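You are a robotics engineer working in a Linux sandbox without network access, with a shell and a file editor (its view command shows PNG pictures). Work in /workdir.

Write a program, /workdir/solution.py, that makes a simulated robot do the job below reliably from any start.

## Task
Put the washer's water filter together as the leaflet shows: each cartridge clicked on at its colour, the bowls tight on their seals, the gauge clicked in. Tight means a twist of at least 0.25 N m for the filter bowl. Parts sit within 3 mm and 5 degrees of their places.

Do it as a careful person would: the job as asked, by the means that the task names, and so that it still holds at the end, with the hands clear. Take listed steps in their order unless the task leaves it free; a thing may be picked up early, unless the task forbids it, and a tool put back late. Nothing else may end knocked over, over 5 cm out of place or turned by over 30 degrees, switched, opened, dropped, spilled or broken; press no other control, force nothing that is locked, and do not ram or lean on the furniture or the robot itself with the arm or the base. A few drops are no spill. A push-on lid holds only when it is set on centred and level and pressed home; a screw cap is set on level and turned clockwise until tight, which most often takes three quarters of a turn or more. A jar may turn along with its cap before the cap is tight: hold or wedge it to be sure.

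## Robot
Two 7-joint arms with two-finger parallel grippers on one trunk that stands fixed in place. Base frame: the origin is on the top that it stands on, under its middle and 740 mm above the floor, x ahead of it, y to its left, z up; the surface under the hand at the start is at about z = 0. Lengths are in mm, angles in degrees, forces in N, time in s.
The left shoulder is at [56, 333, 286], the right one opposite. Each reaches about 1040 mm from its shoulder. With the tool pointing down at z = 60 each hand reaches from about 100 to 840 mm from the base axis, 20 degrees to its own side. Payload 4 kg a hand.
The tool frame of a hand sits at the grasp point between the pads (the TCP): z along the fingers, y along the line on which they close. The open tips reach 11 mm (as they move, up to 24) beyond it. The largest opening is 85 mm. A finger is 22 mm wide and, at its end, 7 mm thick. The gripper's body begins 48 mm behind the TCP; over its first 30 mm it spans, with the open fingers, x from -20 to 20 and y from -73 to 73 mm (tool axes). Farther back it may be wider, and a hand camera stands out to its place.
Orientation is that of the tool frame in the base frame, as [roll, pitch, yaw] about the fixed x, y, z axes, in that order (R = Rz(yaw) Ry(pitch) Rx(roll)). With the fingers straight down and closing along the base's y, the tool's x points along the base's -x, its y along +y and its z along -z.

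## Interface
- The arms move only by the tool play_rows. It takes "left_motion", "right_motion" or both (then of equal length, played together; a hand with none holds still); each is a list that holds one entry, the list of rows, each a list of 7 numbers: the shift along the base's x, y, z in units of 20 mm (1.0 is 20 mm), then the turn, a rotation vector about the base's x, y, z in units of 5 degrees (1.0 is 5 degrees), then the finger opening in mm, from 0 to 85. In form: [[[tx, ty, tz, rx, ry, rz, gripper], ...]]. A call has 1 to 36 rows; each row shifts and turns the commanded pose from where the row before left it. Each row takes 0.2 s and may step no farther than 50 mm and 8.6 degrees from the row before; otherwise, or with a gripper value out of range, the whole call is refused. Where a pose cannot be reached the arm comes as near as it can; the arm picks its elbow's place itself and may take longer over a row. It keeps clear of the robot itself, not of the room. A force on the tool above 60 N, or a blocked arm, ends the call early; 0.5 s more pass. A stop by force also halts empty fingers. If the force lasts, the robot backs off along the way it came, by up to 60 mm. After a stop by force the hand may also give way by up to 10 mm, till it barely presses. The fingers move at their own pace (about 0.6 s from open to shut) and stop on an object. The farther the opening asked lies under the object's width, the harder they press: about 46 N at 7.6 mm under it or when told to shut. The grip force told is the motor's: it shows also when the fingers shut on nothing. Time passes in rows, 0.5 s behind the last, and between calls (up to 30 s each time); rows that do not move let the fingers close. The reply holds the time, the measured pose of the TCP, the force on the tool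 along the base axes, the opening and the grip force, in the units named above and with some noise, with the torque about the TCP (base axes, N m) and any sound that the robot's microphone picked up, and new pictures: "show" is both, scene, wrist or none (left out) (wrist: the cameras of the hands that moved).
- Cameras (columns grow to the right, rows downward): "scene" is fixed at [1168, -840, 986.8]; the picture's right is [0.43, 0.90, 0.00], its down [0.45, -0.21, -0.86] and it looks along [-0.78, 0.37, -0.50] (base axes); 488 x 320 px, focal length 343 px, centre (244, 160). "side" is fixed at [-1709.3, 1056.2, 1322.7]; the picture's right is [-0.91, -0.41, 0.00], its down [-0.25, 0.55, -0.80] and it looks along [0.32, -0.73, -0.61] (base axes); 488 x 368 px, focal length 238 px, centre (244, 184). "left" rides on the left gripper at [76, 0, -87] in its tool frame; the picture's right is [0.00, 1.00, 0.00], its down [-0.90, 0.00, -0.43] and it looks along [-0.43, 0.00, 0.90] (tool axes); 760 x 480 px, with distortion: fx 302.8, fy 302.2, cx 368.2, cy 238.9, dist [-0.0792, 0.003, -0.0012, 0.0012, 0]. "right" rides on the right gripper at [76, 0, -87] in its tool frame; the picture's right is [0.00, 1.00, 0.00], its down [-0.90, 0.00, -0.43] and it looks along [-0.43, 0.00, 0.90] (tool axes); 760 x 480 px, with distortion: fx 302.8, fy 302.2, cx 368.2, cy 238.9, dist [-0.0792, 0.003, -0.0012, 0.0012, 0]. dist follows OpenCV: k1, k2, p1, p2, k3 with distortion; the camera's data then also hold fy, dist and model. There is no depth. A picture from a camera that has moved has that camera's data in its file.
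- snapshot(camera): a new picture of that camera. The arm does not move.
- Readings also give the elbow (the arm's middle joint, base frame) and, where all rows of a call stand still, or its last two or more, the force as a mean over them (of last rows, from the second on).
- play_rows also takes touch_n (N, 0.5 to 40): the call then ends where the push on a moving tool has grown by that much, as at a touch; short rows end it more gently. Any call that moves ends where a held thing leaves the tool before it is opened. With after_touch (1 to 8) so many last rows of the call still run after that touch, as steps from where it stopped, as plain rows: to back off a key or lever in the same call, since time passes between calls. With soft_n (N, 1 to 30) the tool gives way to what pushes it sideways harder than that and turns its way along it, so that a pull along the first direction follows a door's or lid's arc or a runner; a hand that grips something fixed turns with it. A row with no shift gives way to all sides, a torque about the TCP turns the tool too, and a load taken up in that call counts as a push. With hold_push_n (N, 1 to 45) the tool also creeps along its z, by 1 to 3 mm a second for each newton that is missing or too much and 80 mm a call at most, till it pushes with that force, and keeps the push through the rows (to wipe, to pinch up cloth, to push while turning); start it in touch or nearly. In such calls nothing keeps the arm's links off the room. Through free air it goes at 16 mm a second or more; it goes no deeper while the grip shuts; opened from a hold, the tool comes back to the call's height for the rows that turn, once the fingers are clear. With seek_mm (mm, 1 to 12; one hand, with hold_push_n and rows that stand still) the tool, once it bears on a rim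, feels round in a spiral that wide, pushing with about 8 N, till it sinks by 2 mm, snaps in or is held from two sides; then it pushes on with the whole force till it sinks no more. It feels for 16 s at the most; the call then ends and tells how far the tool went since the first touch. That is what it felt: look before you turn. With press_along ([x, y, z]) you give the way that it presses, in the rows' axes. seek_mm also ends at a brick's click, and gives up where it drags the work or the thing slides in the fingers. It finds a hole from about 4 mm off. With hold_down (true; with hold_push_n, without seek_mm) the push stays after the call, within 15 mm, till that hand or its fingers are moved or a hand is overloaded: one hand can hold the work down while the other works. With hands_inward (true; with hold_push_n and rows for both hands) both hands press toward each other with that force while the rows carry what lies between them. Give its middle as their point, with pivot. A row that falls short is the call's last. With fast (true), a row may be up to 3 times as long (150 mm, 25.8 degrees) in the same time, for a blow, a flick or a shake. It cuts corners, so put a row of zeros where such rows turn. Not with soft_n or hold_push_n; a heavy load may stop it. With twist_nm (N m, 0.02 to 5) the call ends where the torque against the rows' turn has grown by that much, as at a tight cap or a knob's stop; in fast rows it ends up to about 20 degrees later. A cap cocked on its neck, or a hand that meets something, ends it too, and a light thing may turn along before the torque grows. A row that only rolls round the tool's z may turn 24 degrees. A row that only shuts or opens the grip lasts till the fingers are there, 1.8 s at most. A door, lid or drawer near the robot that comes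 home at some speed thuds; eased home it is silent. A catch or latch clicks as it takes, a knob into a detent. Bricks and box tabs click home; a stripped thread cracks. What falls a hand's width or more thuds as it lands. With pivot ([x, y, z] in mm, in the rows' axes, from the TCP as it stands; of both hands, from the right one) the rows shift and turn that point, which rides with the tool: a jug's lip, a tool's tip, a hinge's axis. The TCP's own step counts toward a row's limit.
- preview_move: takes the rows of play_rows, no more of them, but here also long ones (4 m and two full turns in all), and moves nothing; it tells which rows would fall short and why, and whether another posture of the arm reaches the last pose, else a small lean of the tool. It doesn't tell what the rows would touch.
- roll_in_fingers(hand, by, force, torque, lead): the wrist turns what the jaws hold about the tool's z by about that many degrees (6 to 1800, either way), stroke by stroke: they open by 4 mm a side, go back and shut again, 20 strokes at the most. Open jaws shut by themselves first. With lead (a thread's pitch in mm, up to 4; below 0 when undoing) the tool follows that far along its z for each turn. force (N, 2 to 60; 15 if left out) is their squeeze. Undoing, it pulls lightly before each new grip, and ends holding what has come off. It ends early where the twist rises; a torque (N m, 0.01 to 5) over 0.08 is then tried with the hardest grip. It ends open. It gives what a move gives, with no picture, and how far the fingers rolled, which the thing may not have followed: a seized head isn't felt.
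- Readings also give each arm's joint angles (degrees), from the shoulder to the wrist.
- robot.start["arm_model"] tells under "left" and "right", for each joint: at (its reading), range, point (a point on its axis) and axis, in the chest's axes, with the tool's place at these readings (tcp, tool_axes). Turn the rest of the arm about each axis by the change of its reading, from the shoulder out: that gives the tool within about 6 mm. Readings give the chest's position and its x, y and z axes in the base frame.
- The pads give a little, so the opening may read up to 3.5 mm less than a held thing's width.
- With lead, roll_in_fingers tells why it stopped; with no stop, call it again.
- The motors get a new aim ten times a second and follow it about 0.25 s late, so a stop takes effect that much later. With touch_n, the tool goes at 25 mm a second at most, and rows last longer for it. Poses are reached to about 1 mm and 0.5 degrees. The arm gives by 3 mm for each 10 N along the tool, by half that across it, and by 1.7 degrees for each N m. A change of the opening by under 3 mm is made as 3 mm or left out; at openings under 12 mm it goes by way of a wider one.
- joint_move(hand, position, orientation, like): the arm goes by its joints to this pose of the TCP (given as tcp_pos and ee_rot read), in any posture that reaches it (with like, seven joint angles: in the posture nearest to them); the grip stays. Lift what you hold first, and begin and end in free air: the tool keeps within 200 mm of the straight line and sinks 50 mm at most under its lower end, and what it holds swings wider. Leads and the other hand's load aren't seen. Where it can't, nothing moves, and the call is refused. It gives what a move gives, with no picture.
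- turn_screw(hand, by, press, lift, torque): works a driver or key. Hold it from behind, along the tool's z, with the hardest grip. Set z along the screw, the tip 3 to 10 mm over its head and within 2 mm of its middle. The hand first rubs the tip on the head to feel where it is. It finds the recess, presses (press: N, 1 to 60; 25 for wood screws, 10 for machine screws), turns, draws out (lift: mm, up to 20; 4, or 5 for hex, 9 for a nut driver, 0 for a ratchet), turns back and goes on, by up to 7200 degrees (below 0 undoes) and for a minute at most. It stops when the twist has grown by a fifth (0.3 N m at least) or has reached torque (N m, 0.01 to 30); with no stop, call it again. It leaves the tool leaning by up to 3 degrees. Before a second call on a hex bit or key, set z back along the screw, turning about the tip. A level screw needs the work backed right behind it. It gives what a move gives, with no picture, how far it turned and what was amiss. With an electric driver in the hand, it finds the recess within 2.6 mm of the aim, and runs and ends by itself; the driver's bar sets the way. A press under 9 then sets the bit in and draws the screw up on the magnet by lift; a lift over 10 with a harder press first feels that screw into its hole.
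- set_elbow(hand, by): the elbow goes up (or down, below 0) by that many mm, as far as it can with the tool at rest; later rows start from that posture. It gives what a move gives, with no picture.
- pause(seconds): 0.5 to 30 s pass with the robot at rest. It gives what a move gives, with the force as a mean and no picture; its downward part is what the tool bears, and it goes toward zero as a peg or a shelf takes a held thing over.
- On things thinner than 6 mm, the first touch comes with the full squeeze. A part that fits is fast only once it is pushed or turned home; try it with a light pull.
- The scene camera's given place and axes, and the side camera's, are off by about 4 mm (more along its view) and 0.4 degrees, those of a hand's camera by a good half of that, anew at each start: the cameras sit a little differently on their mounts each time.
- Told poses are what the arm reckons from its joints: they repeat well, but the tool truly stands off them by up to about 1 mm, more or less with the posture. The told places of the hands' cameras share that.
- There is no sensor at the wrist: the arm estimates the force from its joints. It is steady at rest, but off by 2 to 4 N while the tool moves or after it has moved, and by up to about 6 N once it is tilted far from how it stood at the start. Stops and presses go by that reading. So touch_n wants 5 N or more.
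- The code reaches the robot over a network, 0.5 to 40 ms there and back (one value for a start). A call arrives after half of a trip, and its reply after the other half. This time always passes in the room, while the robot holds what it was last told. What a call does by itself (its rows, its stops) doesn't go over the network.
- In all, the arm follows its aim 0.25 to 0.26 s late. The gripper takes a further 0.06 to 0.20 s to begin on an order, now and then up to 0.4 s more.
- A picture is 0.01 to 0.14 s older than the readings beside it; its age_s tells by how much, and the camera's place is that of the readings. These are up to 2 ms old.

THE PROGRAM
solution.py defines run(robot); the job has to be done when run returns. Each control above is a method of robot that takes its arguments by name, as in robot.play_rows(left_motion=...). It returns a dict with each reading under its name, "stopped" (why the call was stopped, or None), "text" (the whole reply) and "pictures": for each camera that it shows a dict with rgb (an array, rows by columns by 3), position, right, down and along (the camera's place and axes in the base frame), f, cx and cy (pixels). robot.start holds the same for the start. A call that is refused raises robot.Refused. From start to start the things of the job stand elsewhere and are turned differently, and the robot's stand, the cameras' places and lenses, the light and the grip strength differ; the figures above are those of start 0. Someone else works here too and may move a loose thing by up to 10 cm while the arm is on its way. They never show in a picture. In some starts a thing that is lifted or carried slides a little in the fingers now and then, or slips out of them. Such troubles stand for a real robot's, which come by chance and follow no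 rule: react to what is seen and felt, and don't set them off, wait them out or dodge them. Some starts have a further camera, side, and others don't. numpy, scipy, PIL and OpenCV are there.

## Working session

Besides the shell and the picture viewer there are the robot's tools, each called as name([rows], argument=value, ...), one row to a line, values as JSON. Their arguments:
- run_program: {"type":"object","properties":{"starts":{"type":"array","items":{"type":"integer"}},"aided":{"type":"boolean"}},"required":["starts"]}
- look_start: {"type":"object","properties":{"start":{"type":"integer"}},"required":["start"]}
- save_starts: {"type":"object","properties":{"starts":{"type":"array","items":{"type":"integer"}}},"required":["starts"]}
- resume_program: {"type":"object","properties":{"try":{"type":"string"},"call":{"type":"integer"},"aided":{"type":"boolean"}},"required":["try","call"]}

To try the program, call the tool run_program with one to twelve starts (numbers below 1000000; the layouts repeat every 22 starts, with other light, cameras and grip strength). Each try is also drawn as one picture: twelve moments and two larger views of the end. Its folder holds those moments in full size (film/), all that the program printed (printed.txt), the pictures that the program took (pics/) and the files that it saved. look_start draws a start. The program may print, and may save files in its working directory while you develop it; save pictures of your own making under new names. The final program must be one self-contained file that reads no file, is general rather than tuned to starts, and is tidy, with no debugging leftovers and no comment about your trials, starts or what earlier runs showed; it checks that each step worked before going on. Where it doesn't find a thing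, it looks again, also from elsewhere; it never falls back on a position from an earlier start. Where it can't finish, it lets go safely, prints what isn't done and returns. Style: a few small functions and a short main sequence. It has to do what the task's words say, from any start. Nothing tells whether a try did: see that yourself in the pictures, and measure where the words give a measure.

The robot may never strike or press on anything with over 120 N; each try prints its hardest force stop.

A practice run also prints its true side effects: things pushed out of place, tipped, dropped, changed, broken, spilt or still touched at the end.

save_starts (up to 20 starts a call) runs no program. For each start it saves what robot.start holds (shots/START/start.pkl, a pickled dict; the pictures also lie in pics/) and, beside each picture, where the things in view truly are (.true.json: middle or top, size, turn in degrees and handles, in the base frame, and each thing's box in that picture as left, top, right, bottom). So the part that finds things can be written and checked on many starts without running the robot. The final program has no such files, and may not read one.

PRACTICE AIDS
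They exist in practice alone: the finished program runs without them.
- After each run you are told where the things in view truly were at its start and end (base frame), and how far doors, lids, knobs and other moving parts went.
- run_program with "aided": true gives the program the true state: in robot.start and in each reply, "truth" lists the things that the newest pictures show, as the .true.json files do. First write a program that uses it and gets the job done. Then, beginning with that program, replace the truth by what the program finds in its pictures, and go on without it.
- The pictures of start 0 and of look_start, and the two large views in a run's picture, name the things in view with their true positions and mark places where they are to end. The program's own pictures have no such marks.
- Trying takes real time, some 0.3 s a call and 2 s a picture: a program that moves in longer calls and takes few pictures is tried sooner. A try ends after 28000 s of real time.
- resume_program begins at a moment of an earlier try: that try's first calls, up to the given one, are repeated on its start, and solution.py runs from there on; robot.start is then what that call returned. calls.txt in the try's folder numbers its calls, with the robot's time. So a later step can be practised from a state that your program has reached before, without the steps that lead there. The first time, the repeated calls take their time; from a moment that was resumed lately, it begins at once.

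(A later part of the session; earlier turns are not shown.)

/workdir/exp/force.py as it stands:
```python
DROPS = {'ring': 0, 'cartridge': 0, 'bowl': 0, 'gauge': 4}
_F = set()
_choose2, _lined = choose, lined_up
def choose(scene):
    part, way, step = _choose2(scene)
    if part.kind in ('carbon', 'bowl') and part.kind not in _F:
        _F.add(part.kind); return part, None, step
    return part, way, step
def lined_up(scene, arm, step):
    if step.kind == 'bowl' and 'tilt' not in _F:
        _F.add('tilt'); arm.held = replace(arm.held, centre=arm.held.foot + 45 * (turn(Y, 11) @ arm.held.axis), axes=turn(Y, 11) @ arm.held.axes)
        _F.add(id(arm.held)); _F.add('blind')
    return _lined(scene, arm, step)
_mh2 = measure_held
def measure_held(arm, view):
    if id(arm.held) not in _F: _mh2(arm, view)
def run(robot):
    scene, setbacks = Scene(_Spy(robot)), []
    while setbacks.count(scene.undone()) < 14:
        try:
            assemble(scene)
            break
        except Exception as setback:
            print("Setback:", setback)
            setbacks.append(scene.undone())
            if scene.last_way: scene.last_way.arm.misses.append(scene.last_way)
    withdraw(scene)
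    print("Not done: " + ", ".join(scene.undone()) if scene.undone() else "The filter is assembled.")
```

run_program(starts=[76,80,83], aided=true)

```text
start 76: the program ran to its end; ended at 2400 s after 1026 calls; force stops 0; side effects: none; picture: runs/036_start76/film.png
truly, at the start (base frame, mm): filter head middle [222.0, -48.0, 30.0], turned -7.0 degrees; seal ring middle [270.0, 338.0, 19.0], turned -103.0 degrees; seal ring middle [253.0, 268.0, 19.0], turned -103.0 degrees; seal ring middle [237.0, 198.0, 19.0], turned -103.0 degrees; sediment cartridge middle [435.0, 231.0, 16.0], turned -178.0 degrees; filter bowl middle [437.0, -276.0, 27.0], turned -18.0 degrees; carbon cartridge middle [357.0, 313.0, 47.0], turned -103.0 degrees; filter bowl middle [321.0, -353.0, 35.0], turned -172.0 degrees; resin cartridge middle [394.0, 136.0, 16.0], turned 55.0 degrees; filter bowl middle [231.0, -383.0, 53.0], turned -85.0 degrees; pressure gauge middle [182.0, -247.0, 25.0], turned -32.0 degrees; filter leaflet middle [549.0, 56.0, 133.0], turned -88.0 degrees; seal board middle [297.0, 257.0, 9.0], turned -103.0 degrees
truly, at the end (base frame, mm): filter head middle [222.0, -47.0, 30.0], turned -8.0 degrees; seal ring middle [310.0, -28.0, 38.0], turned 27.0 degrees; seal ring middle [226.0, -17.0, 38.0], turned 103.0 degrees; seal ring middle [141.0, -6.0, 38.0], turned -1.0 degrees; sediment cartridge middle [141.0, -5.0, 76.0], turned -111.0 degrees; filter bowl middle [310.0, -28.0, 85.0], turned 131.0 degrees; carbon cartridge middle [226.0, -17.0, 75.0], turned -125.0 degrees; filter bowl middle [141.0, -5.0, 85.0], turned 40.0 degrees; resin cartridge middle [310.0, -28.0, 75.0], turned -61.0 degrees; filter bowl middle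 [226.0, -17.0, 85.0], turned -153.0 degrees; pressure gauge middle [173.0, -85.0, 30.0], turned 117.0 degrees; blue shorts middle [537.0, -399.0, 32.0], its own corners (two of the hem, then the upper outer ends) [[493.0, -389.0, 1.0], [503.0, -520.0, 1.0], [607.0, -516.0, 6.0], [632.0, -369.0, 2.0]], the middle of its top edge [558.0, -475.0, 1.0], 18% lying open; seal board middle [297.0, 257.0, 9.0], turned -103.0 degrees; filter leaflet middle [549.0, 56.0, 133.0], turned -88.0 degrees; bowl board middle [271.0, -329.0, 11.0], turned -85.0 degrees
truly, parts that move: iron heat dial turns from 0 (shut) to 270 (open) degrees: 0 at the start, 0 to 0 on the way, 0 at the end
74.  -86.2  59.4] tilt0.2 err[ 1.  -0.2 -0.6] truetilt0 in tool [ 1.3  0.  26.7] [-0.26, 0.0, -0.97]
   > measure_head head m0.93 at[220.6 -45.5  30. ] tilt0.0 err[-1.4  1.5  0. ] truetilt0 moved [-1.1  0.6  0. ]
  #1008 rows[-1.7, 1.2, 0.0]r0o0 l t2372 p[169.5, -89.3, 86.2] F[-1.2, -2.5, 0.4] Tz-0.1 w37.5/46.0  
  #1009 rows[0.0, -0.5, -0.7]r0o0 l t2373 p[169.1, -89.8, 84.4] F[-0.6, -1.3, 0.2] Tz-0.09 w37.5/45.2  
  #1010 rows[0.4, -0.0, 1.1]r0o0 l t2373 p[169.7, -90.4, 86.2] F[-1.9, -0.9, -0.6] Tz-0.16 w37.5/45.7  
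  #1011 rows[-0.2, 0.6, -15.6]r0o0 touc7 l t2375 p[169.5, -89.9, 70.4] F[-2.1, -1.2, 1.2] Tz-0.07 w37.5/45.2  
  #1012 rows[0.0, 0.0, 0.0]r0o0 hold8 l t2377 p[171.0, -90.1, 58.0] F[0.3, -2.6, 1.3] Tz-0.02 w37.5/45.5  
  #1013 rows[0.0, 0.0, 0.0]r0o48 l t2378 p[169.6, -90.0, 58.0] F[-1.8, -1.7, 0.4] Tz0.02 w47.1/0.1  
  #1014 rows[-0.0, 0.0, 107.9]r0o48 l t2380 p[169.6, -89.4, 166.1] F[-1.6, -2.4, 0.2] Tz-0.06 w47.1/0.2  
== press_home t2380 gauge
== feel_top t2380 gauge
  #1015 rows[0.0, 0.0, 0.0]r0o0 l t2381 p[169.6, -89.3, 166.0] F[-0.7, -2.9, 0.1] Tz0.0 w0.0/37.0  
  #1016 jm l t2383 p[172.7, -85.0, 179.9] F[-1.3, -1.5, -1.1] Tz-0.11 w0.0/37.4 q[74, 24, 0, 101, 0, 55, 30] dq0 
  #1017 snap left
   > measure_head head m0.85 at[222.3 -45.9  30. ] tilt0.0 err[0.3 1.1 0. ] truetilt0 moved [ 1.8 -0.5  0. ]
  #1018 rows[1.3, -0.2, -69.8]r0o0 touc12 l t2386 p[173.3, -85.2, 109.9] F[-1.9, -2.1, -0.5] Tz-0.11 w0.0/36.6  
  #1019 rows[0.7, -0.0, -45.8]r0o0 touc7 l t2389 p[174.5, -85.2, 71.4] F[-2.0, -1.8, 1.1] Tz-0.09 w0.0/37.5   the force on the tool changed by as much as was asked; the 
  #1020 rows[0.0, 0.0, 0.0]r0o0 hold45 l t2391 p[174.5, -85.5, 70.0] F[-5.0, 10.8, 44.9] Tz-0.08 w0.0/35.9   heard: snap
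  #1021 rows[0.0, 0.0, 109.9]r0o0 l t2392 p[174.6, -85.5, 159.4] F[-1.1, -0.3, -1.1] Tz-0.1 w0.0/37.4  
  #1022 rows[-0.1, 0.0, 20.5]r0o0 l t2393 p[174.6, -85.4, 180.1] F[-1.7, -3.0, -0.1] Tz-0.17 w0.0/37.6  
== withdraw t2393
== clear_hands t2393
  #1023 jm l t2395 p[367.1, -13.4, 177.8] F[-3.5, -1.1, 0.4] Tz-0.04 w0.0/36.9 q[59, 25, 15, 102, -9, 49, 27] dq2 
  #1024 jm l t2397 p[414.3, 220.4, 164.4] F[-0.5, -0.7, -0.5] Tz-0.12 w0.0/36.8 q[48, 38, 52, 97, -26, 78, 39] dq3 
  #1025 jm l t2399 p[450.1, 291.1, 170.4] F[-3.8, -3.3, 0.2] Tz-0.05 w0.0/37.3 q[40, 39, 69, 105, -45, 77, 59] dq4 
  #1026 jm l t2400 p[494.0, 404.3, 210.8] F[-2.4, -1.5, -0.3] Tz-0.11 w0.0/36.7 q[37, 46, 85, 98, -46, 81, 54] dq3 
== clear_hands t2400
The filter is assembled.

start 80: the program ran to its end; ended at 2172 s after 966 calls; force stops 0; side effects: none; picture: runs/036_start80/film.png
truly, at the start (base frame, mm): filter head middle [231.0, 30.0, 30.0], turned -23.0 degrees; seal ring middle [235.0, 385.0, 19.0], turned -91.0 degrees; seal ring middle [235.0, 313.0, 19.0], turned -91.0 degrees; seal ring middle [234.0, 241.0, 19.0], turned -91.0 degrees; sediment cartridge middle [325.0, 312.0, 47.0], turned -91.0 degrees; filter bowl middle [301.0, -197.0, 35.0], turned 153.0 degrees; carbon cartridge middle [306.0, 354.0, 24.0], turned -50.0 degrees; filter bowl middle [361.0, -337.0, 53.0], turned -68.0 degrees; resin cartridge middle [440.0, 355.0, 16.0], turned -125.0 degrees; filter bowl middle [278.0, -371.0, 53.0], turned -68.0 degrees; pressure gauge middle [256.0, -299.0, 25.0], turned 49.0 degrees; filter leaflet middle [543.0, 16.0, 133.0], turned -90.0 degrees; iron middle [140.0, 820.0, 215.0], turned 70.0 degrees; seal board middle [280.0, 313.0,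 9.0], turned -91.0 degrees
truly, at the end (base frame, mm): filter head middle [229.0, 27.0, 30.0], turned -23.0 degrees; seal ring middle [319.0, 21.0, 38.0], turned -169.0 degrees; seal ring middle [240.0, 56.0, 38.0], turned 0.0 degrees; seal ring middle [163.0, 89.0, 38.0], turned 0.0 degrees; sediment cartridge middle [163.0, 88.0, 76.0], turned 15.0 degrees; filter bowl middle [241.0, 55.0, 85.0], turned -50.0 degrees; carbon cartridge middle [241.0, 55.0, 75.0], turned -63.0 degrees; filter bowl middle [163.0, 88.0, 85.0], turned -73.0 degrees; resin cartridge middle [319.0, 21.0, 75.0], turned 82.0 degrees; filter bowl middle [319.0, 21.0, 85.0], turned -88.0 degrees; pressure gauge middle [172.0, 3.0, 30.0], turned 77.0 degrees; seal board middle [280.0, 313.0, 9.0], turned -91.0 degrees; blue shorts middle [539.0, -349.0, 33.0], its own corners (two of the hem, then the upper outer ends) [[493.0, -339.0, 1.0], [502.0, -469.0, 1.0], [607.0, -467.0, 6.0], [632.0, -319.0, 2.0]], the middle of its top edge [559.0, -425.0, 1.0], 18% lying open; filter leaflet middle [543.0, 16.0, 133.0], turned -90.0 degrees; bowl board middle [301.0, -308.0, 11.0], turned -68.0 degrees
truly, parts that move: iron heat dial turns from 0 (shut) to 270 (open) degrees: 0 at the start, 0 to 0 on the way, 0 at the end
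-0.4  1.  -0. ]
  #947 rows[-0.5, 0.8, 0.0]r0o0 l t2139 p[169.3, -3.0, 161.1] F[0.1, 1.2, 0.1] Tz0.38 w38.0/43.5  
  #948 rows[0.5, -0.0, -80.9]r0o0 touc7 l t2143 p[169.6, -2.8, 79.5] F[-2.3, 2.0, -0.8] Tz0.25 w38.0/43.7  
  #949 snap left
   > held gauge m0.91 at[171.3   3.7  58.8] tilt0.1 err[-0.7 -0.3  0.8] truetilt0 in tool [ 4.4 -0.  21.3] [-0.5, 0.0, -0.87]
   > measure_head head m0.95 at[228.2  28.7  30. ] tilt0.0 err[-0.8  1.7 -0. ] truetilt0 moved [-0.1  0.2 -0. ]
  #950 rows[-0.4, 0.6, 0.0]r0o0 l t2144 p[168.8, -2.0, 79.5] F[-2.5, 1.3, -0.6] Tz0.25 w38.0/43.5  
  #951 rows[0.4, -0.2, -14.3]r0o0 touc7 l t2145 p[169.3, -2.4, 64.5] F[-1.5, 1.5, 0.7] Tz0.39 w38.0/43.5  
  #952 rows[0.0, 0.0, 0.0]r0o0 hold8 l t2148 p[169.9, -4.1, 52.5] F[-1.3, -0.6, 7.8] Tz0.28 w38.0/43.6  
  #953 rows[0.0, 0.0, 0.0]r0o48 l t2149 p[169.9, -4.1, 52.5] F[-1.5, 1.3, -0.1] Tz0.29 w48.4/0.0  
  #954 rows[-0.0, 0.0, 108.8]r0o48 l t2151 p[169.6, -2.7, 159.0] F[-1.7, 2.3, -2.6] Tz0.12 w48.4/0.0  
== press_home t2151 gauge
== feel_top t2151 gauge
  #955 rows[0.0, 0.0, 0.0]r0o0 l t2152 p[169.4, -2.7, 158.6] F[-2.3, 2.5, -1.0] Tz0.01 w0.0/34.2  
  #956 jm l t2154 p[171.2, 4.4, 180.0] F[-0.5, 1.1, 0.9] Tz0.22 w0.0/33.8 q[70, 14, -2, 116, 0, 50, 49] dq1 
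  #957 snap left
   > measure_head head m0.91 at[228.3  28.   30. ] tilt0.0 err[-0.7  1.  -0. ] truetilt0 moved [-0.1 -0.6  0. ]
  #958 rows[0.0, -1.2, -69.9]r0o0 touc12 l t2158 p[170.8, 3.2, 110.2] F[-1.1, 1.5, 3.2] Tz0.28 w0.0/34.1  
  #959 rows[0.4, -0.0, -46.1]r0o0 touc7 l t2160 p[171.0, 3.2, 71.4] F[-0.4, 1.5, 1.3] Tz0.28 w0.0/34.1   the force on the tool changed by as much as was asked; the 
  #960 rows[0.0, 0.0, 0.0]r0o0 hold45 l t2162 p[170.8, 3.0, 69.9] F[-2.0, 9.3, 43.5] Tz0.19 w0.0/33.9   heard: snap
  #961 rows[0.0, 0.0, 110.1]r0o0 l t2164 p[170.6, 3.6, 163.0] F[0.3, 1.1, 1.4] Tz0.13 w0.0/34.1  
  #962 rows[0.2, -0.6, 17.0]r0o0 l t2165 p[171.0, 2.5, 180.0] F[-0.1, 0.0, 1.4] Tz-0.01 w0.0/34.2  
== withdraw t2165
== clear_hands t2165
  #963 jm l t2167 p[239.2, 84.3, 202.1] F[-0.3, 1.1, 2.7] Tz0.19 w0.0/33.8 q[67, 12, 16, 115, -4, 60, 23] dq1 
  #964 jm l t2169 p[434.0, 141.4, 157.5] F[-1.5, -0.3, 1.3] Tz0.22 w0.0/34.5 q[62, 33, 48, 102, -21, 59, 51] dq3 
  #965 jm l t2171 p[451.7, 310.7, 184.0] F[-0.5, 1.0, 3.3] Tz0.1 w0.0/34.1 q[37, 40, 71, 104, -46, 82, 60] dq4 
  #966 jm l t2172 p[493.8, 404.2, 210.3] F[-0.9, -1.3, 2.8] Tz0.16 w0.0/34.1 q[37, 46, 85, 98, -46, 81, 55] dq3 
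== clear_hands t2172
The filter is assembled.

start 83: the program ran to its end; ended at 3207 s after 1291 calls; force stops 0; side effects: none; picture: runs/036_start83/film.png
truly, at the start (base frame, mm): filter head middle [252.0, 66.0, 30.0], turned -37.0 degrees; seal ring middle [240.0, 417.0, 19.0], turned -90.0 degrees; seal ring middle [240.0, 345.0, 19.0], turned -90.0 degrees; seal ring middle [240.0, 273.0, 19.0], turned -90.0 degrees; sediment cartridge middle [421.0, 355.0, 16.0], turned 120.0 degrees; filter bowl middle [336.0, -133.0, 35.0], turned -173.0 degrees; carbon cartridge middle [391.0, 461.0, 16.0], turned 48.0 degrees; filter bowl middle [397.0, -256.0, 27.0], turned -5.0 degrees; resin cartridge middle [308.0, 263.0, 24.0], turned 129.0 degrees; filter bowl middle [240.0, -265.0, 53.0], turned -90.0 degrees; pressure gauge middle [175.0, -141.0, 17.0], turned -140.0 degrees; filter leaflet middle [581.0, 115.0, 133.0], turned -88.0 degrees; iron middle [140.0, 870.0, 215.0], turned 70.0 degrees; seal board middle [285.0, 345.0, 9.0], turned -90.0 degrees; bowl board middle [285.0, -215.0, 11.0], turned -90.0 degrees
truly, at the end (base frame, mm): filter head middle [254.0, 65.0, 30.0], turned -36.0 degrees; seal ring middle [341.0, 39.0, 38.0], turned -123.0 degrees; seal ring middle [272.0, 89.0, 38.0], turned -28.0 degrees; seal ring middle [203.0, 139.0, 38.0], turned 31.0 degrees; sediment cartridge middle [203.0, 139.0, 76.0], turned 27.0 degrees; filter bowl middle [340.0, 39.0, 85.0], turned -79.0 degrees; carbon cartridge middle [271.0, 89.0, 75.0], turned 30.0 degrees; filter bowl middle [271.0, 89.0, 85.0], turned 3.0 degrees; resin cartridge middle [340.0, 39.0, 75.0], turned -146.0 degrees; filter bowl middle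 [203.0, 139.0, 85.0], turned 176.0 degrees; pressure gauge middle [193.0, 54.0, 30.0], turned 57.0 degrees; blue shorts middle [539.0, -299.0, 33.0], its own corners (two of the hem, then the upper outer ends) [[493.0, -289.0, 1.0], [502.0, -419.0, 1.0], [607.0, -417.0, 6.0], [632.0, -269.0, 2.0]], the middle of its top edge [559.0, -375.0, 1.0], 18% lying open; seal board middle [285.0, 345.0, 9.0], turned -90.0 degrees; bowl board middle [285.0, -215.0, 11.0], turned -90.0 degrees; filter leaflet middle [581.0, 115.0, 133.0], turned -88.0 degrees
truly, parts that move: iron heat dial turns from 0 (shut) to 270 (open) degrees: 0 at the start, 0 to 0 on the way, 0 at the end
   > measure_head head m0.94 at[254.   66.4  30. ] tilt0.0 err[-0.   1.4  0. ] truetilt0 moved [-0.2  1.1  0. ]
  #1273 rows[-0.5, 0.8, 0.0]r0o0 r t3177 p[188.5, 51.3, 167.2] F[0.2, 3.0, 0.7] Tz-0.1 w37.2/42.6  
  #1274 rows[0.8, -0.2, -0.3]r0o0 r t3178 p[189.3, 50.7, 167.2] F[-0.3, 2.7, 1.5] Tz-0.07 w37.2/42.3  
  #1275 rows[0.0, 0.4, -81.1]r0o0 touc7 r t3181 p[189.6, 51.2, 85.0] F[-0.2, 2.6, 1.0] Tz0.05 w37.2/42.8  
  #1276 snap right
   > held gauge m0.95 at[193.2  54.7  58.4] tilt0.2 err[ 0.2  0.7 -0.6] truetilt1 in tool [ 2.1  0.  27. ] [-0.26, -0.0, -0.97]
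   > measure_head head m0.98 at[254.   67.2  30. ] tilt0.0 err[-0.   2.2  0. ] truetilt0 moved [-0.   0.9  0. ]
  #1277 rows[-0.3, 0.7, 0.0]r0o0 r t3182 p[188.9, 51.7, 84.9] F[-0.8, 1.9, 1.2] Tz-0.05 w37.2/42.4  
  #1278 rows[0.4, 0.2, -13.8]r0o0 touc7 r t3183 p[189.4, 51.6, 70.7] F[-0.6, 1.6, 1.8] Tz0.01 w37.2/42.7  
  #1279 rows[0.0, 0.0, 0.0]r0o0 hold8 r t3186 p[189.5, 51.3, 59.5] F[1.4, 1.1, 2.1] Tz-0.02 w37.2/42.3  
  #1280 rows[0.0, 0.0, 0.0]r0o47 r t3187 p[189.3, 51.6, 59.7] F[0.4, 1.7, 2.1] Tz0.0 w47.3/0.0  
  #1281 rows[-0.0, 0.0, 107.2]r0o47 r t3189 p[189.3, 52.0, 167.4] F[1.7, 2.2, 1.5] Tz-0.29 w47.3/0.1  
== press_home t3189 gauge
== feel_top t3189 gauge
  #1282 rows[0.0, 0.0, 0.0]r0o0 r t3190 p[189.2, 52.1, 167.2] F[1.7, 2.1, 1.5] Tz-0.3 w0.0/34.1  
  #1283 jm r t3192 p[192.6, 55.6, 180.1] F[0.3, 1.5, 0.4] Tz-0.09 w0.0/34.3 q[28, 39, -68, 104, 40, 66, 115] dq0 
  #1284 snap right
   > measure_head head m0.91 at[253.9  66.3  30. ] tilt0.0 err[-0.1  1.3  0. ] truetilt0 moved [-0.  -0.9  0. ]
  #1285 rows[0.1, -0.9, -70.0]r0o0 touc12 r t3195 p[192.5, 54.5, 109.7] F[-1.0, 1.8, 1.8] Tz0.11 w0.0/34.1  
  #1286 rows[0.2, 0.2, -45.6]r0o0 touc7 r t3198 p[192.5, 54.6, 71.1] F[0.5, 0.8, 2.0] Tz0.12 w0.0/33.5   the force on the tool changed by as much as was asked; the 
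  #1287 rows[0.0, 0.0, 0.0]r0o0 hold45 r t3200 p[191.9, 54.5, 69.9] F[-2.9, -7.1, 45.0] Tz0.05 w0.0/32.9   heard: snap
  #1288 rows[0.0, 0.0, 110.2]r0o0 r t3202 p[192.8, 54.2, 161.9] F[-0.7, 2.4, 1.7] Tz-0.17 w0.0/34.3  
  #1289 rows[-0.9, 0.3, 18.2]r0o0 r t3202 p[192.0, 54.9, 180.1] F[-0.5, 0.8, 0.7] Tz-0.07 w0.0/34.7  
== withdraw t3202
== clear_hands t3202
== clear_hands t3202
  #1290 jm r t3205 p[410.4, -122.5, 195.4] F[-0.4, 1.9, 0.5] Tz-0.09 w0.0/34.7 q[-5, 32, -55, 101, 29, 64, 99] dq0 
  #1291 jm r t3207 p[472.4, -396.9, 224.1] F[-0.4, 2.4, 0.3] Tz-0.1 w0.0/34.3 q[-40, 26, -44, 98, 19, 64, 81] dq0 
The filter is assembled.
```

```bash
cd /workdir; for s in 76 80 83; do echo "--- $s"; grep -n "Setback\|DROP\|BUG\|== draw_out\|== set_on_anew\|== put_down" runs/036_start$s/printed.txt | cut -c1-110; done
```

```text
--- 76
207:== draw_out t311 carbon
220:Setback: the carbon could not be taken where it lay
403:== put_down t659
469:== draw_out t752 bowl
470:Setback: no arm can take the bowl
879:DROP gauge mid from [ -73.6 -141.6  144. ]
880:Setback: the gauge slipped out of the fingers
947:DROP gauge lift from [ -74.7 -140.2  124.4]
948:Setback: the gauge slipped out of the fingers
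1020:DROP gauge wide from [ -68.9 -109.1  142.2]
1021:Setback: the gauge slipped out of the fingers
1097:== put_down t1951
1136:DROP gauge wide from [-73.2 -73.1 140.7]
1137:Setback: the gauge slipped out of the fingers
1191:== draw_out t2137 gauge
1192:Setback: no arm can take the gauge
1260:== put_down t2331
--- 80
255:== draw_out t354 carbon
267:Setback: the carbon could not be taken where it lay
432:== draw_out t672 bowl
441:Setback: the bowl could not be taken where it lay
839:DROP gauge mid from [  34.1 -197.7  141.2]
840:Setback: the gauge slipped out of the fingers
906:== put_down t1534
945:DROP gauge wide from [-10.3 -81.7 141.5]
946:Setback: the gauge slipped out of the fingers
1024:== put_down t1751
1051:DROP gauge lift from [ 336.7 -453.3  128. ]
1052:Setback: the gauge slipped out of the fingers
1121:DROP gauge wide from [-32.8 -80.3 140.9]
1122:Setback: the gauge slipped out of the fingers
1189:== put_down t2077
--- 83
80:Setback: the ring slipped out of the fingers
218:Setback: the ring slipped out of the fingers
291:Setback: something is in the way to the ring
513:== draw_out t931 carbon
525:Setback: the carbon could not be taken where it lay
663:== put_down t1210
680:Setback: the resin is not where it was
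787:== draw_out t1443 bowl
805:Setback: the bowl could not be taken where it lay
1193:DROP gauge low from [-52.1 -74.3  65. ]
1194:Setback: the gauge slipped out of the fingers
1264:== put_down t2360
1301:DROP gauge wide from [-40.  -63.8 140.3]
1302:Setback: the gauge slipped out of the fingers
1355:== draw_out t2538 gauge
1366:Setback: the gauge could not be taken where it lay
1434:== put_down t2729
1474:DROP gauge wide from [-44.4 -59.6 142.7]
1475:Setback: the gauge slipped out of the fingers
1541:== put_down t2955
1577:DROP gauge wide from [ -79.9 -105.2  140.9]
1578:Setback: the gauge slipped out of the fingers
```

```bash
cd /workdir && cat src/*.py > solution.py && python3 -c "import solution" && cp -r src tmp/src_036 && ls -l --time-style=full-iso runs/036_start*/printed.txt runs/036_start*/pics/000_scene.png exp/force.py | awk '{print $6,$7,$9}' && grep -n -i "#" solution.py | head -20 && grep -c "" solution.py && for s in 76 80 83; do grep -c "set_on_anew" runs/036_start$s/printed.txt; done; grep -A14 "== draw_out" runs/036_start83/printed.txt | grep "draw_out\|hold7\|touc7" | cut -c1-170
```

```text
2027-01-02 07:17:19.075546744 exp/force.py
1970-01-01 00:00:00.000000000 runs/036_start76/pics/000_scene.png
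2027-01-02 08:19:34.583557646 runs/036_start76/printed.txt
1970-01-01 00:00:00.000000000 runs/036_start80/pics/000_scene.png
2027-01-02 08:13:00.511105904 runs/036_start80/printed.txt
1970-01-01 00:00:00.000000000 runs/036_start83/pics/000_scene.png
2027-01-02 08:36:50.647197926 runs/036_start83/printed.txt
24:# ---------------------------------------------------------------- geometry
127:# ---------------------------------------------------------------- the things, each in its own frame
128:# A part's z axis points up when it is fitted. The head's origin lies on the table under its middle neck.
138:# Weights on log RGB that make a material brighter than what is around it; ANY takes every contrast.
302:# ---------------------------------------------------------------- measuring in pictures
426:# ---------------------------------------------------------------- finding things
621:# ---------------------------------------------------------------- the robot's body
767:# ---------------------------------------------------------------- moving an arm
948:# ---------------------------------------------------------------- choosing grasps and postures
1082:# ---------------------------------------------------------------- the scene
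1273:# ---------------------------------------------------------------- what to take next, and how
1386:# ---------------------------------------------------------------- handling the parts
1676:# ---------------------------------------------------------------- the job
1738
0
0
0
== draw_out t931 carbon
  #375 rows[0.5, -0.0, -44.9]r0o0 touc7 l t948 p[391.1, 454.3, 56.0] F[-0.6, -0.6, 0.7] Tz0.02 w0.0/33.3   the force on the tool changed by as much as was asked; the 
  #376 rows[0.0, -0.7, -15.6]r0o0 touc7 l t949 p[391.7, 454.3, 56.2] F[-0.5, 0.4, 0.2] Tz0.03 w0.0/32.9   the force on the tool changed by as much as was asked; the 
  #377 rows[0.0, 32.0, 0.0]r0o0 hold7 l t952 p[394.1, 484.7, 56.1] F[1.1, -2.3, 6.8] Tz0.05 w0.0/32.6  
== draw_out t1443 bowl
  #586 rows[0.6, -0.3, -44.6]r0o0 touc7 l t1475 p[240.0, -257.9, 122.0] F[-1.7, 1.6, 2.1] Tz0.15 w0.0/32.8   the force on the tool changed by as much as was asked; the 
== draw_out t2538 gauge
  #1042 rows[-0.8, 0.2, -45.3]r0o0 touc7 r t2574 p[219.6, 42.2, 67.2] F[0.5, 1.4, 1.4] Tz0.01 w0.0/34.6   the force on the tool changed by as much as was asked; the 
  #1043 rows[-0.1, 0.0, -14.2]r0o0 touc7 r t2575 p[219.4, 42.3, 67.3] F[0.6, 2.8, 1.9] Tz0.01 w0.0/34.2   the force on the tool changed by as much as was asked; the 
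  #1044 rows[-12.2, -29.6, 0.0]r0o0 hold7 r t2577 p[207.4, 12.8, 69.3] F[-0.5, 0.4, 4.3] Tz0.03 w0.0/34.7  
```

run_program(starts=[16])

```text
start 16: the program ran to its end; ended at 1262 s after 601 calls; force stops 0; side effects: none; picture: runs/037_start16/film.png
truly, at the start (base frame, mm): filter head middle [230.0, -3.0, 30.0], turned -1.0 degrees; seal ring middle [240.0, 317.0, 19.0], turned -90.0 degrees; seal ring middle [240.0, 245.0, 19.0], turned -90.0 degrees; seal ring middle [240.0, 173.0, 19.0], turned -90.0 degrees; sediment cartridge middle [456.0, 182.0, 16.0], turned 161.0 degrees; filter bowl middle [327.0, -298.0, 35.0], turned -72.0 degrees; carbon cartridge middle [497.0, 277.0, 16.0], turned -25.0 degrees; filter bowl middle [366.0, -420.0, 34.0], turned -21.0 degrees; resin cartridge middle [307.0, 148.0, 24.0], turned 116.0 degrees; filter bowl middle [247.0, -397.0, 35.0], turned -31.0 degrees; pressure gauge middle [260.0, -281.0, 28.0], turned -109.0 degrees; filter leaflet middle [569.0, -6.0, 133.0], turned -92.0 degrees; seal board middle [285.0, 245.0, 9.0], turned -90.0 degrees; bowl board middle [286.0, -343.0, 11.0], turned -109.0 degrees
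truly, at the end (base frame, mm): filter head middle [231.0, -11.0, 30.0], turned -3.0 degrees; seal ring middle [317.0, 15.0, 38.0], turned -93.0 degrees; seal ring middle [233.0, 21.0, 38.0], turned 42.0 degrees; seal ring middle [148.0, 24.0, 38.0], turned 177.0 degrees; sediment cartridge middle [148.0, 24.0, 75.0], turned 74.0 degrees; filter bowl middle [317.0, 15.0, 85.0], turned -52.0 degrees; carbon cartridge middle [233.0, 19.0, 75.0], turned -162.0 degrees; filter bowl middle [233.0, 19.0, 85.0], turned -84.0 degrees; resin cartridge middle [317.0, 15.0, 75.0], turned 172.0 degrees; filter bowl middle [148.0, 24.0, 85.0], turned -53.0 degrees; pressure gauge middle [186.0, -53.0, 30.0], turned 117.0 degrees; blue shorts middle [539.0, -399.0, 33.0], its own corners (two of the hem, then the upper outer ends) [[493.0, -389.0, 1.0], [502.0, -519.0, 1.0], [607.0, -517.0, 6.0], [632.0, -369.0, 2.0]], the middle of its top edge [559.0, -475.0, 1.0], 18% lying open; bowl board middle [286.0, -343.0, 11.0], turned -109.0 degrees; seal board middle [285.0, 245.0, 9.0], turned -90.0 degrees; filter leaflet middle [569.0, -6.0, 133.0], turned -92.0 degrees
truly, parts that move: iron heat dial turns from 0 (shut) to 270 (open) degrees: 0 at the start, 0 to 0 on the way, 0 at the end
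Setback: the bowl is not where it was
The filter is assembled.
```

```bash
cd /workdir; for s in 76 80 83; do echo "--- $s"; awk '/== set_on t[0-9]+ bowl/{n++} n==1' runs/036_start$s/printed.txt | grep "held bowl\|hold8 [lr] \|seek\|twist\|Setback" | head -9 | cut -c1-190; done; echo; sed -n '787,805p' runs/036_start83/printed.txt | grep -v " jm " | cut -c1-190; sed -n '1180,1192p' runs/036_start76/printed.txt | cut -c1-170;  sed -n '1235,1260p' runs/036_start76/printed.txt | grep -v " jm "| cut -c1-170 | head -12
```

```text
--- 76
   > held bowl m0.85 at[140.6  -8.2 203.1] tilt0.3 err[-0.4 -0.2  2.1] truetilt1 in tool [10.6 -0.  26. ] [-0.51, 0.0, -0.86]
  #396 rows[0.0, 0.0, 0.0]r0o0 hold8 r t950 p[156.2, -3.5, 128.2] F[-1.4, 0.8, 7.4] Tz0.0 w54.3/45.6  
  #397 rows[0.0, 0.0, 0.0]r0o0 hold10 seek5 r t963 p[155.1, -2.6, 124.6] F[-0.7, 0.2, 1.5] Tz-0.22 w54.0/45.2   it sank and bears again, or is held from two sides; the com the right tool wen
  #407 rows[0.0, 0.0, 0.0]r0o0 hold8 r t975 p[157.0, -5.0, 124.4] F[-3.6, 0.6, 7.5] Tz-0.02 w54.0/45.7  
  #408 rows[0.0, 0.0, 0.0]r0o0 hold10 seek5 r t987 p[157.0, -6.1, 118.5] F[-1.8, 3.4, 0.5] Tz0.0 w54.0/44.7   it sank and bears again, or is held from two sides; the com the right tool went 
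   > twist 0.03 [([221.0, -46.0, 30.0], -7.0), ([141.0, -5.0, 92.0], 130.0)]
   > twist 0.02 [([221.0, -46.0, 30.0], -7.0), ([141.0, -5.0, 89.0], -146.0)]
   > twist 0.04 [([221.0, -46.0, 30.0], -7.0), ([141.0, -5.0, 89.0], 148.0)]
   > twist 0.03 [([221.0, -46.0, 30.0], -7.0), ([141.0, -5.0, 87.0], -127.0)]
--- 80
   > held bowl m0.72 at[164.5  91.3 203. ] tilt0.4 err[0.5 0.3 1. ] truetilt0 in tool [ 5.2  0.  21. ] [-0.26, -0.0, -0.97]
  #373 rows[0.0, 0.0, 0.0]r0o0 hold8 r t852 p[177.1, 88.2, 120.8] F[-3.2, 3.0, 6.6] Tz0.2 w54.0/43.8  
  #374 rows[0.0, 0.0, 0.0]r0o0 hold10 seek5 r t864 p[176.9, 89.2, 113.9] F[0.9, 1.7, -1.1] Tz0.22 w53.6/42.8   it sank and bears again, or is held from two sides; the com the right tool went
   > twist 0.04 [([231.0, 30.0, 30.0], -23.0), ([165.0, 91.0, 92.0], 16.0)]
   > twist 0.05 [([231.0, 30.0, 30.0], -23.0), ([165.0, 91.0, 89.0], 101.0)]
   > twist 0.03 [([231.0, 30.0, 30.0], -23.0), ([165.0, 91.0, 87.0], -175.0)]
   > twist 0.28 [([231.0, 30.0, 30.0], -23.0), ([165.0, 91.0, 85.0], -71.0)]
   > twist 0.56 [([231.0, 30.0, 30.0], -24.0), ([166.0, 92.0, 85.0], -74.0)]
   > held bowl m0.82 at[ 298.4 -204.3  144.2] tilt89.9 err[ 2.4 -1.3 -0.8] truetilt89 in tool [16.1 -0.  15.8] [-0.71, 0.0, -0.7]
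--- 83
   > held bowl m0.78 at[200.7 141.9 203.4] tilt0.1 err[-0.3  0.9  0.4] truetilt0 in tool [ 6.   0.  21.2] [-0.26, -0.0, -0.97]
  #654 rows[0.0, 0.0, 0.0]r0o0 hold8 l t1678 p[206.2, 130.5, 120.1] F[0.0, 7.8, 6.0] Tz0.22 w54.3/42.3  
  #655 rows[0.0, 0.0, 0.0]r0o0 hold10 seek5 l t1691 p[207.6, 132.1, 113.2] F[-0.4, 2.9, 0.1] Tz0.18 w54.3/42.4   it sank and bears again, or is held from two sides; the com the left tool wen
   > twist 0.03 [([251.0, 67.0, 30.0], -37.0), ([201.0, 141.0, 92.0], -69.0)]
   > twist 0.04 [([251.0, 67.0, 30.0], -37.0), ([201.0, 141.0, 90.0], 15.0)]
   > twist 0.05 [([251.0, 67.0, 30.0], -37.0), ([201.0, 141.0, 87.0], 99.0)]
   > twist 0.07 [([251.0, 67.0, 30.0], -37.0), ([201.0, 141.0, 85.0], -177.0)]
   > twist 0.56 [([251.0, 67.0, 30.0], -37.0), ([201.0, 141.0, 85.0], 175.0)]
   > held bowl m0.90 at[ 423.6 -257.9  132.1] tilt90.0 err[-0.4  2.1 -0.9] truetilt90 in tool [14.9  0.  22.9] [-0.71, -0.0, -0.71]

== draw_out t1443 bowl
  #577 rows[0.0, 0.0, 0.0]r0o0 l t1458 p[488.2, 639.0, 210.2] F[-0.8, -0.8, 0.2] Tz0.04 w0.0/32.4  
  #582 snap left
   > find_again bowl m0.64 at[ 239.6 -265.6   53.6] tilt0.0 err[-0.4 -0.6  0.6] truetilt0 moved [-0.2 -0.1  0. ]
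  #583 rows[0.2, 0.9, -79.4]r0o0 touc12 l t1471 p[239.1, -257.2, 152.0] F[1.1, 0.5, 0.0] Tz0.04 w0.0/32.7  
  #584 rows[0.5, -1.4, 0.7]r0o0 l t1472 p[240.3, -259.4, 153.8] F[-0.5, 1.0, 0.0] Tz0.01 w0.0/33.4  
  #585 rows[-0.7, 0.8, -1.1]r0o0 l t1473 p[239.0, -258.3, 152.3] F[0.4, 0.3, -0.3] Tz0.08 w0.0/33.3  
  #586 rows[0.6, -0.3, -44.6]r0o0 touc7 l t1475 p[240.0, -257.9, 122.0] F[-1.7, 1.6, 2.1] Tz0.15 w0.0/32.8   the force on the tool changed by as much as was asked; the 
  #587 rows[-0.4, -0.7, -14.3]r0o0 touc7 l t1476 p[240.0, -257.8, 122.0] F[-0.9, 1.2, 1.3] Tz0.12 w0.0/33.5   the force on the tool changed by as much as was asked; the 
  #588 rows[0.0, -32.0, 0.0]r0o0 hold7 l t1479 p[241.1, -291.1, 131.6] F[-0.6, 2.5, 8.5] Tz-0.02 w0.0/32.4  
  #589 rows[0.0, 0.0, 100.5]r0o0 l t1480 p[240.4, -290.1, 226.4] F[0.1, 0.8, -0.1] Tz0.01 w0.0/33.2  
Setback: the bowl could not be taken where it lay
  #918 jm r t2130 p[371.5, -110.2, 279.7] F[0.0, -1.0, 3.2] Tz-0.11 w85.2/0.0 q[-5, 19, -54, 97, 16, 72, -46] dq3 
  #919 snap right
  #920 jm r t2132 p[419.6, -288.4, 279.5] F[-0.7, 1.7, 2.4] Tz-0.44 w85.2/0.1 q[-40, 18, -59, 100, 16, 71, -49] dq3 
  #921 snap right
  #922 jm r t2137 p[398.7, -506.0, 279.8] F[0.5, 0.6, 1.5] Tz-0.19 w85.2/0.0 q[-68, 20, -55, 97, 17, 72, 36] dq1 
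  #923 snap right
== survey 20s [-632.  564.] [0.2 1.  0. ] 
   > head m0.79 at[222.3 -46.   30. ] tilt0.0 err[ 0.3  1.  -0. ] truetilt0 
   > gauge m0.82 at[316.3 -61.8  36.5] tilt90.0 err[169.3  17.2  13.5] truetilt3 
   > leaflet [array([542.3,  57.4, 119.9]), array([592. ,  58.8,  70. ])]
== choose 0s [inf]
== draw_out t2137 gauge
Setback: no arm can take the gauge
  #965 snap right
== survey 20s [-632.  564.] [0.2 1.  0. ] 
   > head m0.83 at[222.6 -46.   30. ] tilt0.0 err[0.6 1.  0. ] truetilt0 
   > gauge m0.78 at[146.1 -78.4  21.9] tilt0.0 err[-0.9  0.6 -1.1] truetilt3 
   > leaflet [array([542.4,  58. , 119.9]), array([592.1,  59.4,  70. ])]
== choose 1s [102.0, 55.0, 58.0]
== pick_up t2286 gauge left cost48 open52 tilt15 place[144.8 -83.2  48.8]
  #968 rows[0.0, 0.0, 0.0]r0o52 l t2313 p[413.1, 490.7, 209.4] F[-0.9, -1.5, -0.7] Tz0.02 w51.9/0.2  
  #973 snap left
   > find_again gauge m0.87 at[146.8 -79.2  21.9] tilt0.0 err[-0.2 -0.2 -1.1] truetilt3 moved [ 0.8 -0.8 -0. ]
  #974 rows[0.9, -0.7, -50.0]r0o52 touc12 l t2324 p[145.7, -83.4, 108.1] F[-0.4, -0.7, 0.4] Tz-0.03 w51.9/0.0  
  #975 snap left
```

```bash
cd /workdir && sed -n '58,80p;205,218p;272,291p' runs/036_start83/printed.txt | grep -v " jm \|snap " | cut -c1-200
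```

```text
   > find_again ring m0.98 at[240.  274.   18.7] tilt0.0 err[-0.   1.  -0.3] truetilt0 moved [0.4 0.8 0. ]
  #44 rows[1.1, 0.7, -50.2]r0o16 touc12 r t154 p[247.1, 249.0, 99.9] F[-0.3, 1.8, 0.8] Tz0.17 w15.6/0.0  
  #45 rows[-0.5, 0.4, 0.8]r0o16 r t155 p[247.0, 249.2, 101.5] F[-0.9, 2.4, -0.6] Tz0.09 w15.6/0.1  
   > find_again ring m1.00 at[240.1 274.1  18.7] tilt0.0 err[ 0.1  1.1 -0.3] truetilt0 moved [0.1 0.1 0. ]
  #47 rows[-0.3, 0.3, -10.8]r0o16 touc12 r t156 p[246.6, 249.5, 90.4] F[0.3, 1.1, 1.4] Tz0.16 w15.6/0.0  
  #48 rows[0.1, -0.0, -49.7]r0o16 touc5 r t158 p[246.7, 249.8, 41.3] F[-0.9, 0.7, 3.0] Tz0.07 w15.6/0.0  
  #49 rows[0.0, 0.0, 0.0]r0o0 r t160 p[246.5, 250.3, 41.3] F[-0.8, 1.4, 3.3] Tz0.05 w5.5/41.0  
  #50 rows[0.0, 0.0, 109.6]r0o0 r t161 p[246.0, 249.4, 150.4] F[-1.3, 0.8, -0.2] Tz-0.09 w5.5/41.1  
   > held ring m1.00 at[240.1 273.1 128.2] tilt0.9 err[0.1 1.1 0.2] truetilt0 in tool [-0.6 24.5 22.2] [0.01, -0.02, -1.0]
== set_on t161 ring
   > held ring m1.00 at[199.9 142.7 178.3] tilt0.6 err[-0.1  0.7  0.3] truetilt1 in tool [ 0.2 24.4 21.8] [0.01, -0.02, -1.0]
   > measure_head head m0.99 at[251.5  67.1  30. ] tilt0.0 err[-0.5  1.1  0. ] truetilt0 moved [-0.   0.2 -0. ]
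  #54 rows[0.8, -1.1, 0.0]r1o0 r t164 p[207.4, 118.5, 200.2] F[-0.2, 1.5, 0.6] Tz0.11 w5.5/41.3  
  #55 rows[0.8, 0.2, 0.2]r0o0 r t165 p[209.0, 118.9, 200.2] F[-0.6, 1.9, 1.1] Tz0.14 w5.5/41.1  
  #56 rows[-0.8, -0.2, 0.2]r0o0 r t166 p[208.2, 118.3, 200.3] F[-0.8, 2.3, 0.3] Tz0.08 w5.5/41.4  
  #57 rows[0.0, 0.4, -107.3]r0o0 touc7 r t167 p[207.5, 118.5, 163.6] F[-0.4, 1.2, 2.1] Tz0.2 w0.0/34.7   the held thing left the tool; the commanded pose is now the heard: thud
Setback: the ring slipped out of the fingers
   > find_again resin m0.98 at[340.6 301.6  23.4] tilt90.0 err[ 0.6 -1.4 -0.6] truetilt90 moved [ 0.8 -1.1  0. ]
   > find_again ring m1.00 at[239.7 344.5  18.7] tilt0.0 err[-0.3 -0.5 -0.3] truetilt0 moved [ 0.2 -0.6  0. ]
  #150 rows[0.8, -0.2, -49.8]r0o16 touc12 r t400 p[246.9, 320.3, 100.8] F[-0.9, 0.1, 0.7] Tz0.26 w16.1/0.0  
   > find_again ring m1.00 at[239.6 344.6  18.7] tilt0.0 err[-0.4 -0.4 -0.3] truetilt0 moved [-0.1  0.   0. ]
  #152 rows[-0.7, -0.3, -10.1]r0o16 touc12 r t401 p[245.9, 320.0, 91.2] F[-1.0, 1.2, -0.4] Tz0.06 w16.1/0.1  
  #153 rows[0.3, -0.0, -50.5]r0o16 touc5 r t404 p[246.3, 320.2, 41.2] F[-1.3, 1.2, 2.7] Tz0.0 w16.1/0.0  
  #154 rows[0.0, 0.0, 0.0]r0o0 r t405 p[246.6, 320.2, 41.3] F[-1.1, 0.9, 2.2] Tz-0.03 w5.5/41.0  
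  #155 rows[0.0, 0.0, 109.2]r0o0 r t407 p[246.0, 319.9, 149.3] F[-0.6, 0.2, 0.7] Tz0.04 w5.5/41.0  
   > held ring m1.00 at[240.5 341.7 128.2] tilt0.2 err[ 0.5 -1.3  1.2] truetilt0 in tool [  0.2 -22.4  21.1] [-0.0, -0.0, -1.0]
== set_on t407 ring
Setback: the ring slipped out of the fingers
   > gauge m0.84 at[ 174.2 -141.3   15.3] tilt0.0 err[-0.8 -0.3 -1.7] truetilt0 
   > leaflet [array([573.6, 115.1, 119.9]), array([623.3, 116.6,  70. ])]
== choose 0s [36.0, 26.0]
== pick_up t521 ring right cost10 open16 tilt0 place[187.6 232.2  23.5]
  #205 rows[0.0, 0.0, 0.0]r0o16 r t564 p[385.0, -484.6, 279.8] F[-0.3, 1.8, -0.9] Tz0.08 w16.1/0.1  
   > find_again ring m1.00 at[162.5 226.    1.5] tilt0.0 err[-0.5  0.  -0.5] truetilt0 moved [-0.5  0.4  0. ]
  #209 rows[-0.5, 0.1, -49.9]r0o16 touc12 r t579 p[186.8, 232.2, 84.2] F[0.3, 2.1, 0.8] Tz0.14 w16.1/0.1  
   > find_again ring m1.00 at[162.1 226.    1.5] tilt0.0 err[-0.9  0.  -0.5] truetilt0 moved [-0.3  0.   0. ]
  #211 rows[-0.0, 0.4, -10.7]r0o16 touc12 r t580 p[187.1, 232.6, 73.1] F[-0.6, 1.1, 0.5] Tz0.26 w16.1/0.1  
  #212 rows[-0.3, 0.0, -49.6]r0o16 touc5 r t582 p[187.5, 232.7, 32.2] F[0.6, 1.0, 2.9] Tz0.02 w16.1/0.0   the force on the tool changed by as much as was asked; the 
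Setback: something is in the way to the ring
```

```bash
cd /workdir && ls && wc -l solution.py src/*.py && cat src/*.py | diff - solution.py && echo same && ls runs | tail -8
```

```text
dev.sh
exp
pics
runs
shots
solution.py
src
start0
tmp
  1738 solution.py
   124 src/a_head.py
   175 src/b_shapes.py
   124 src/c_views.py
   195 src/d_search.py
   146 src/e_arm.py
   181 src/f_motion.py
   134 src/g_plan.py
   191 src/h_scene.py
   113 src/i_steps.py
   355 src/j_main.py
  3476 total
same
034_start76
034_start79
035_start11
035_start44
036_start76
036_start80
036_start83
037_start16
```

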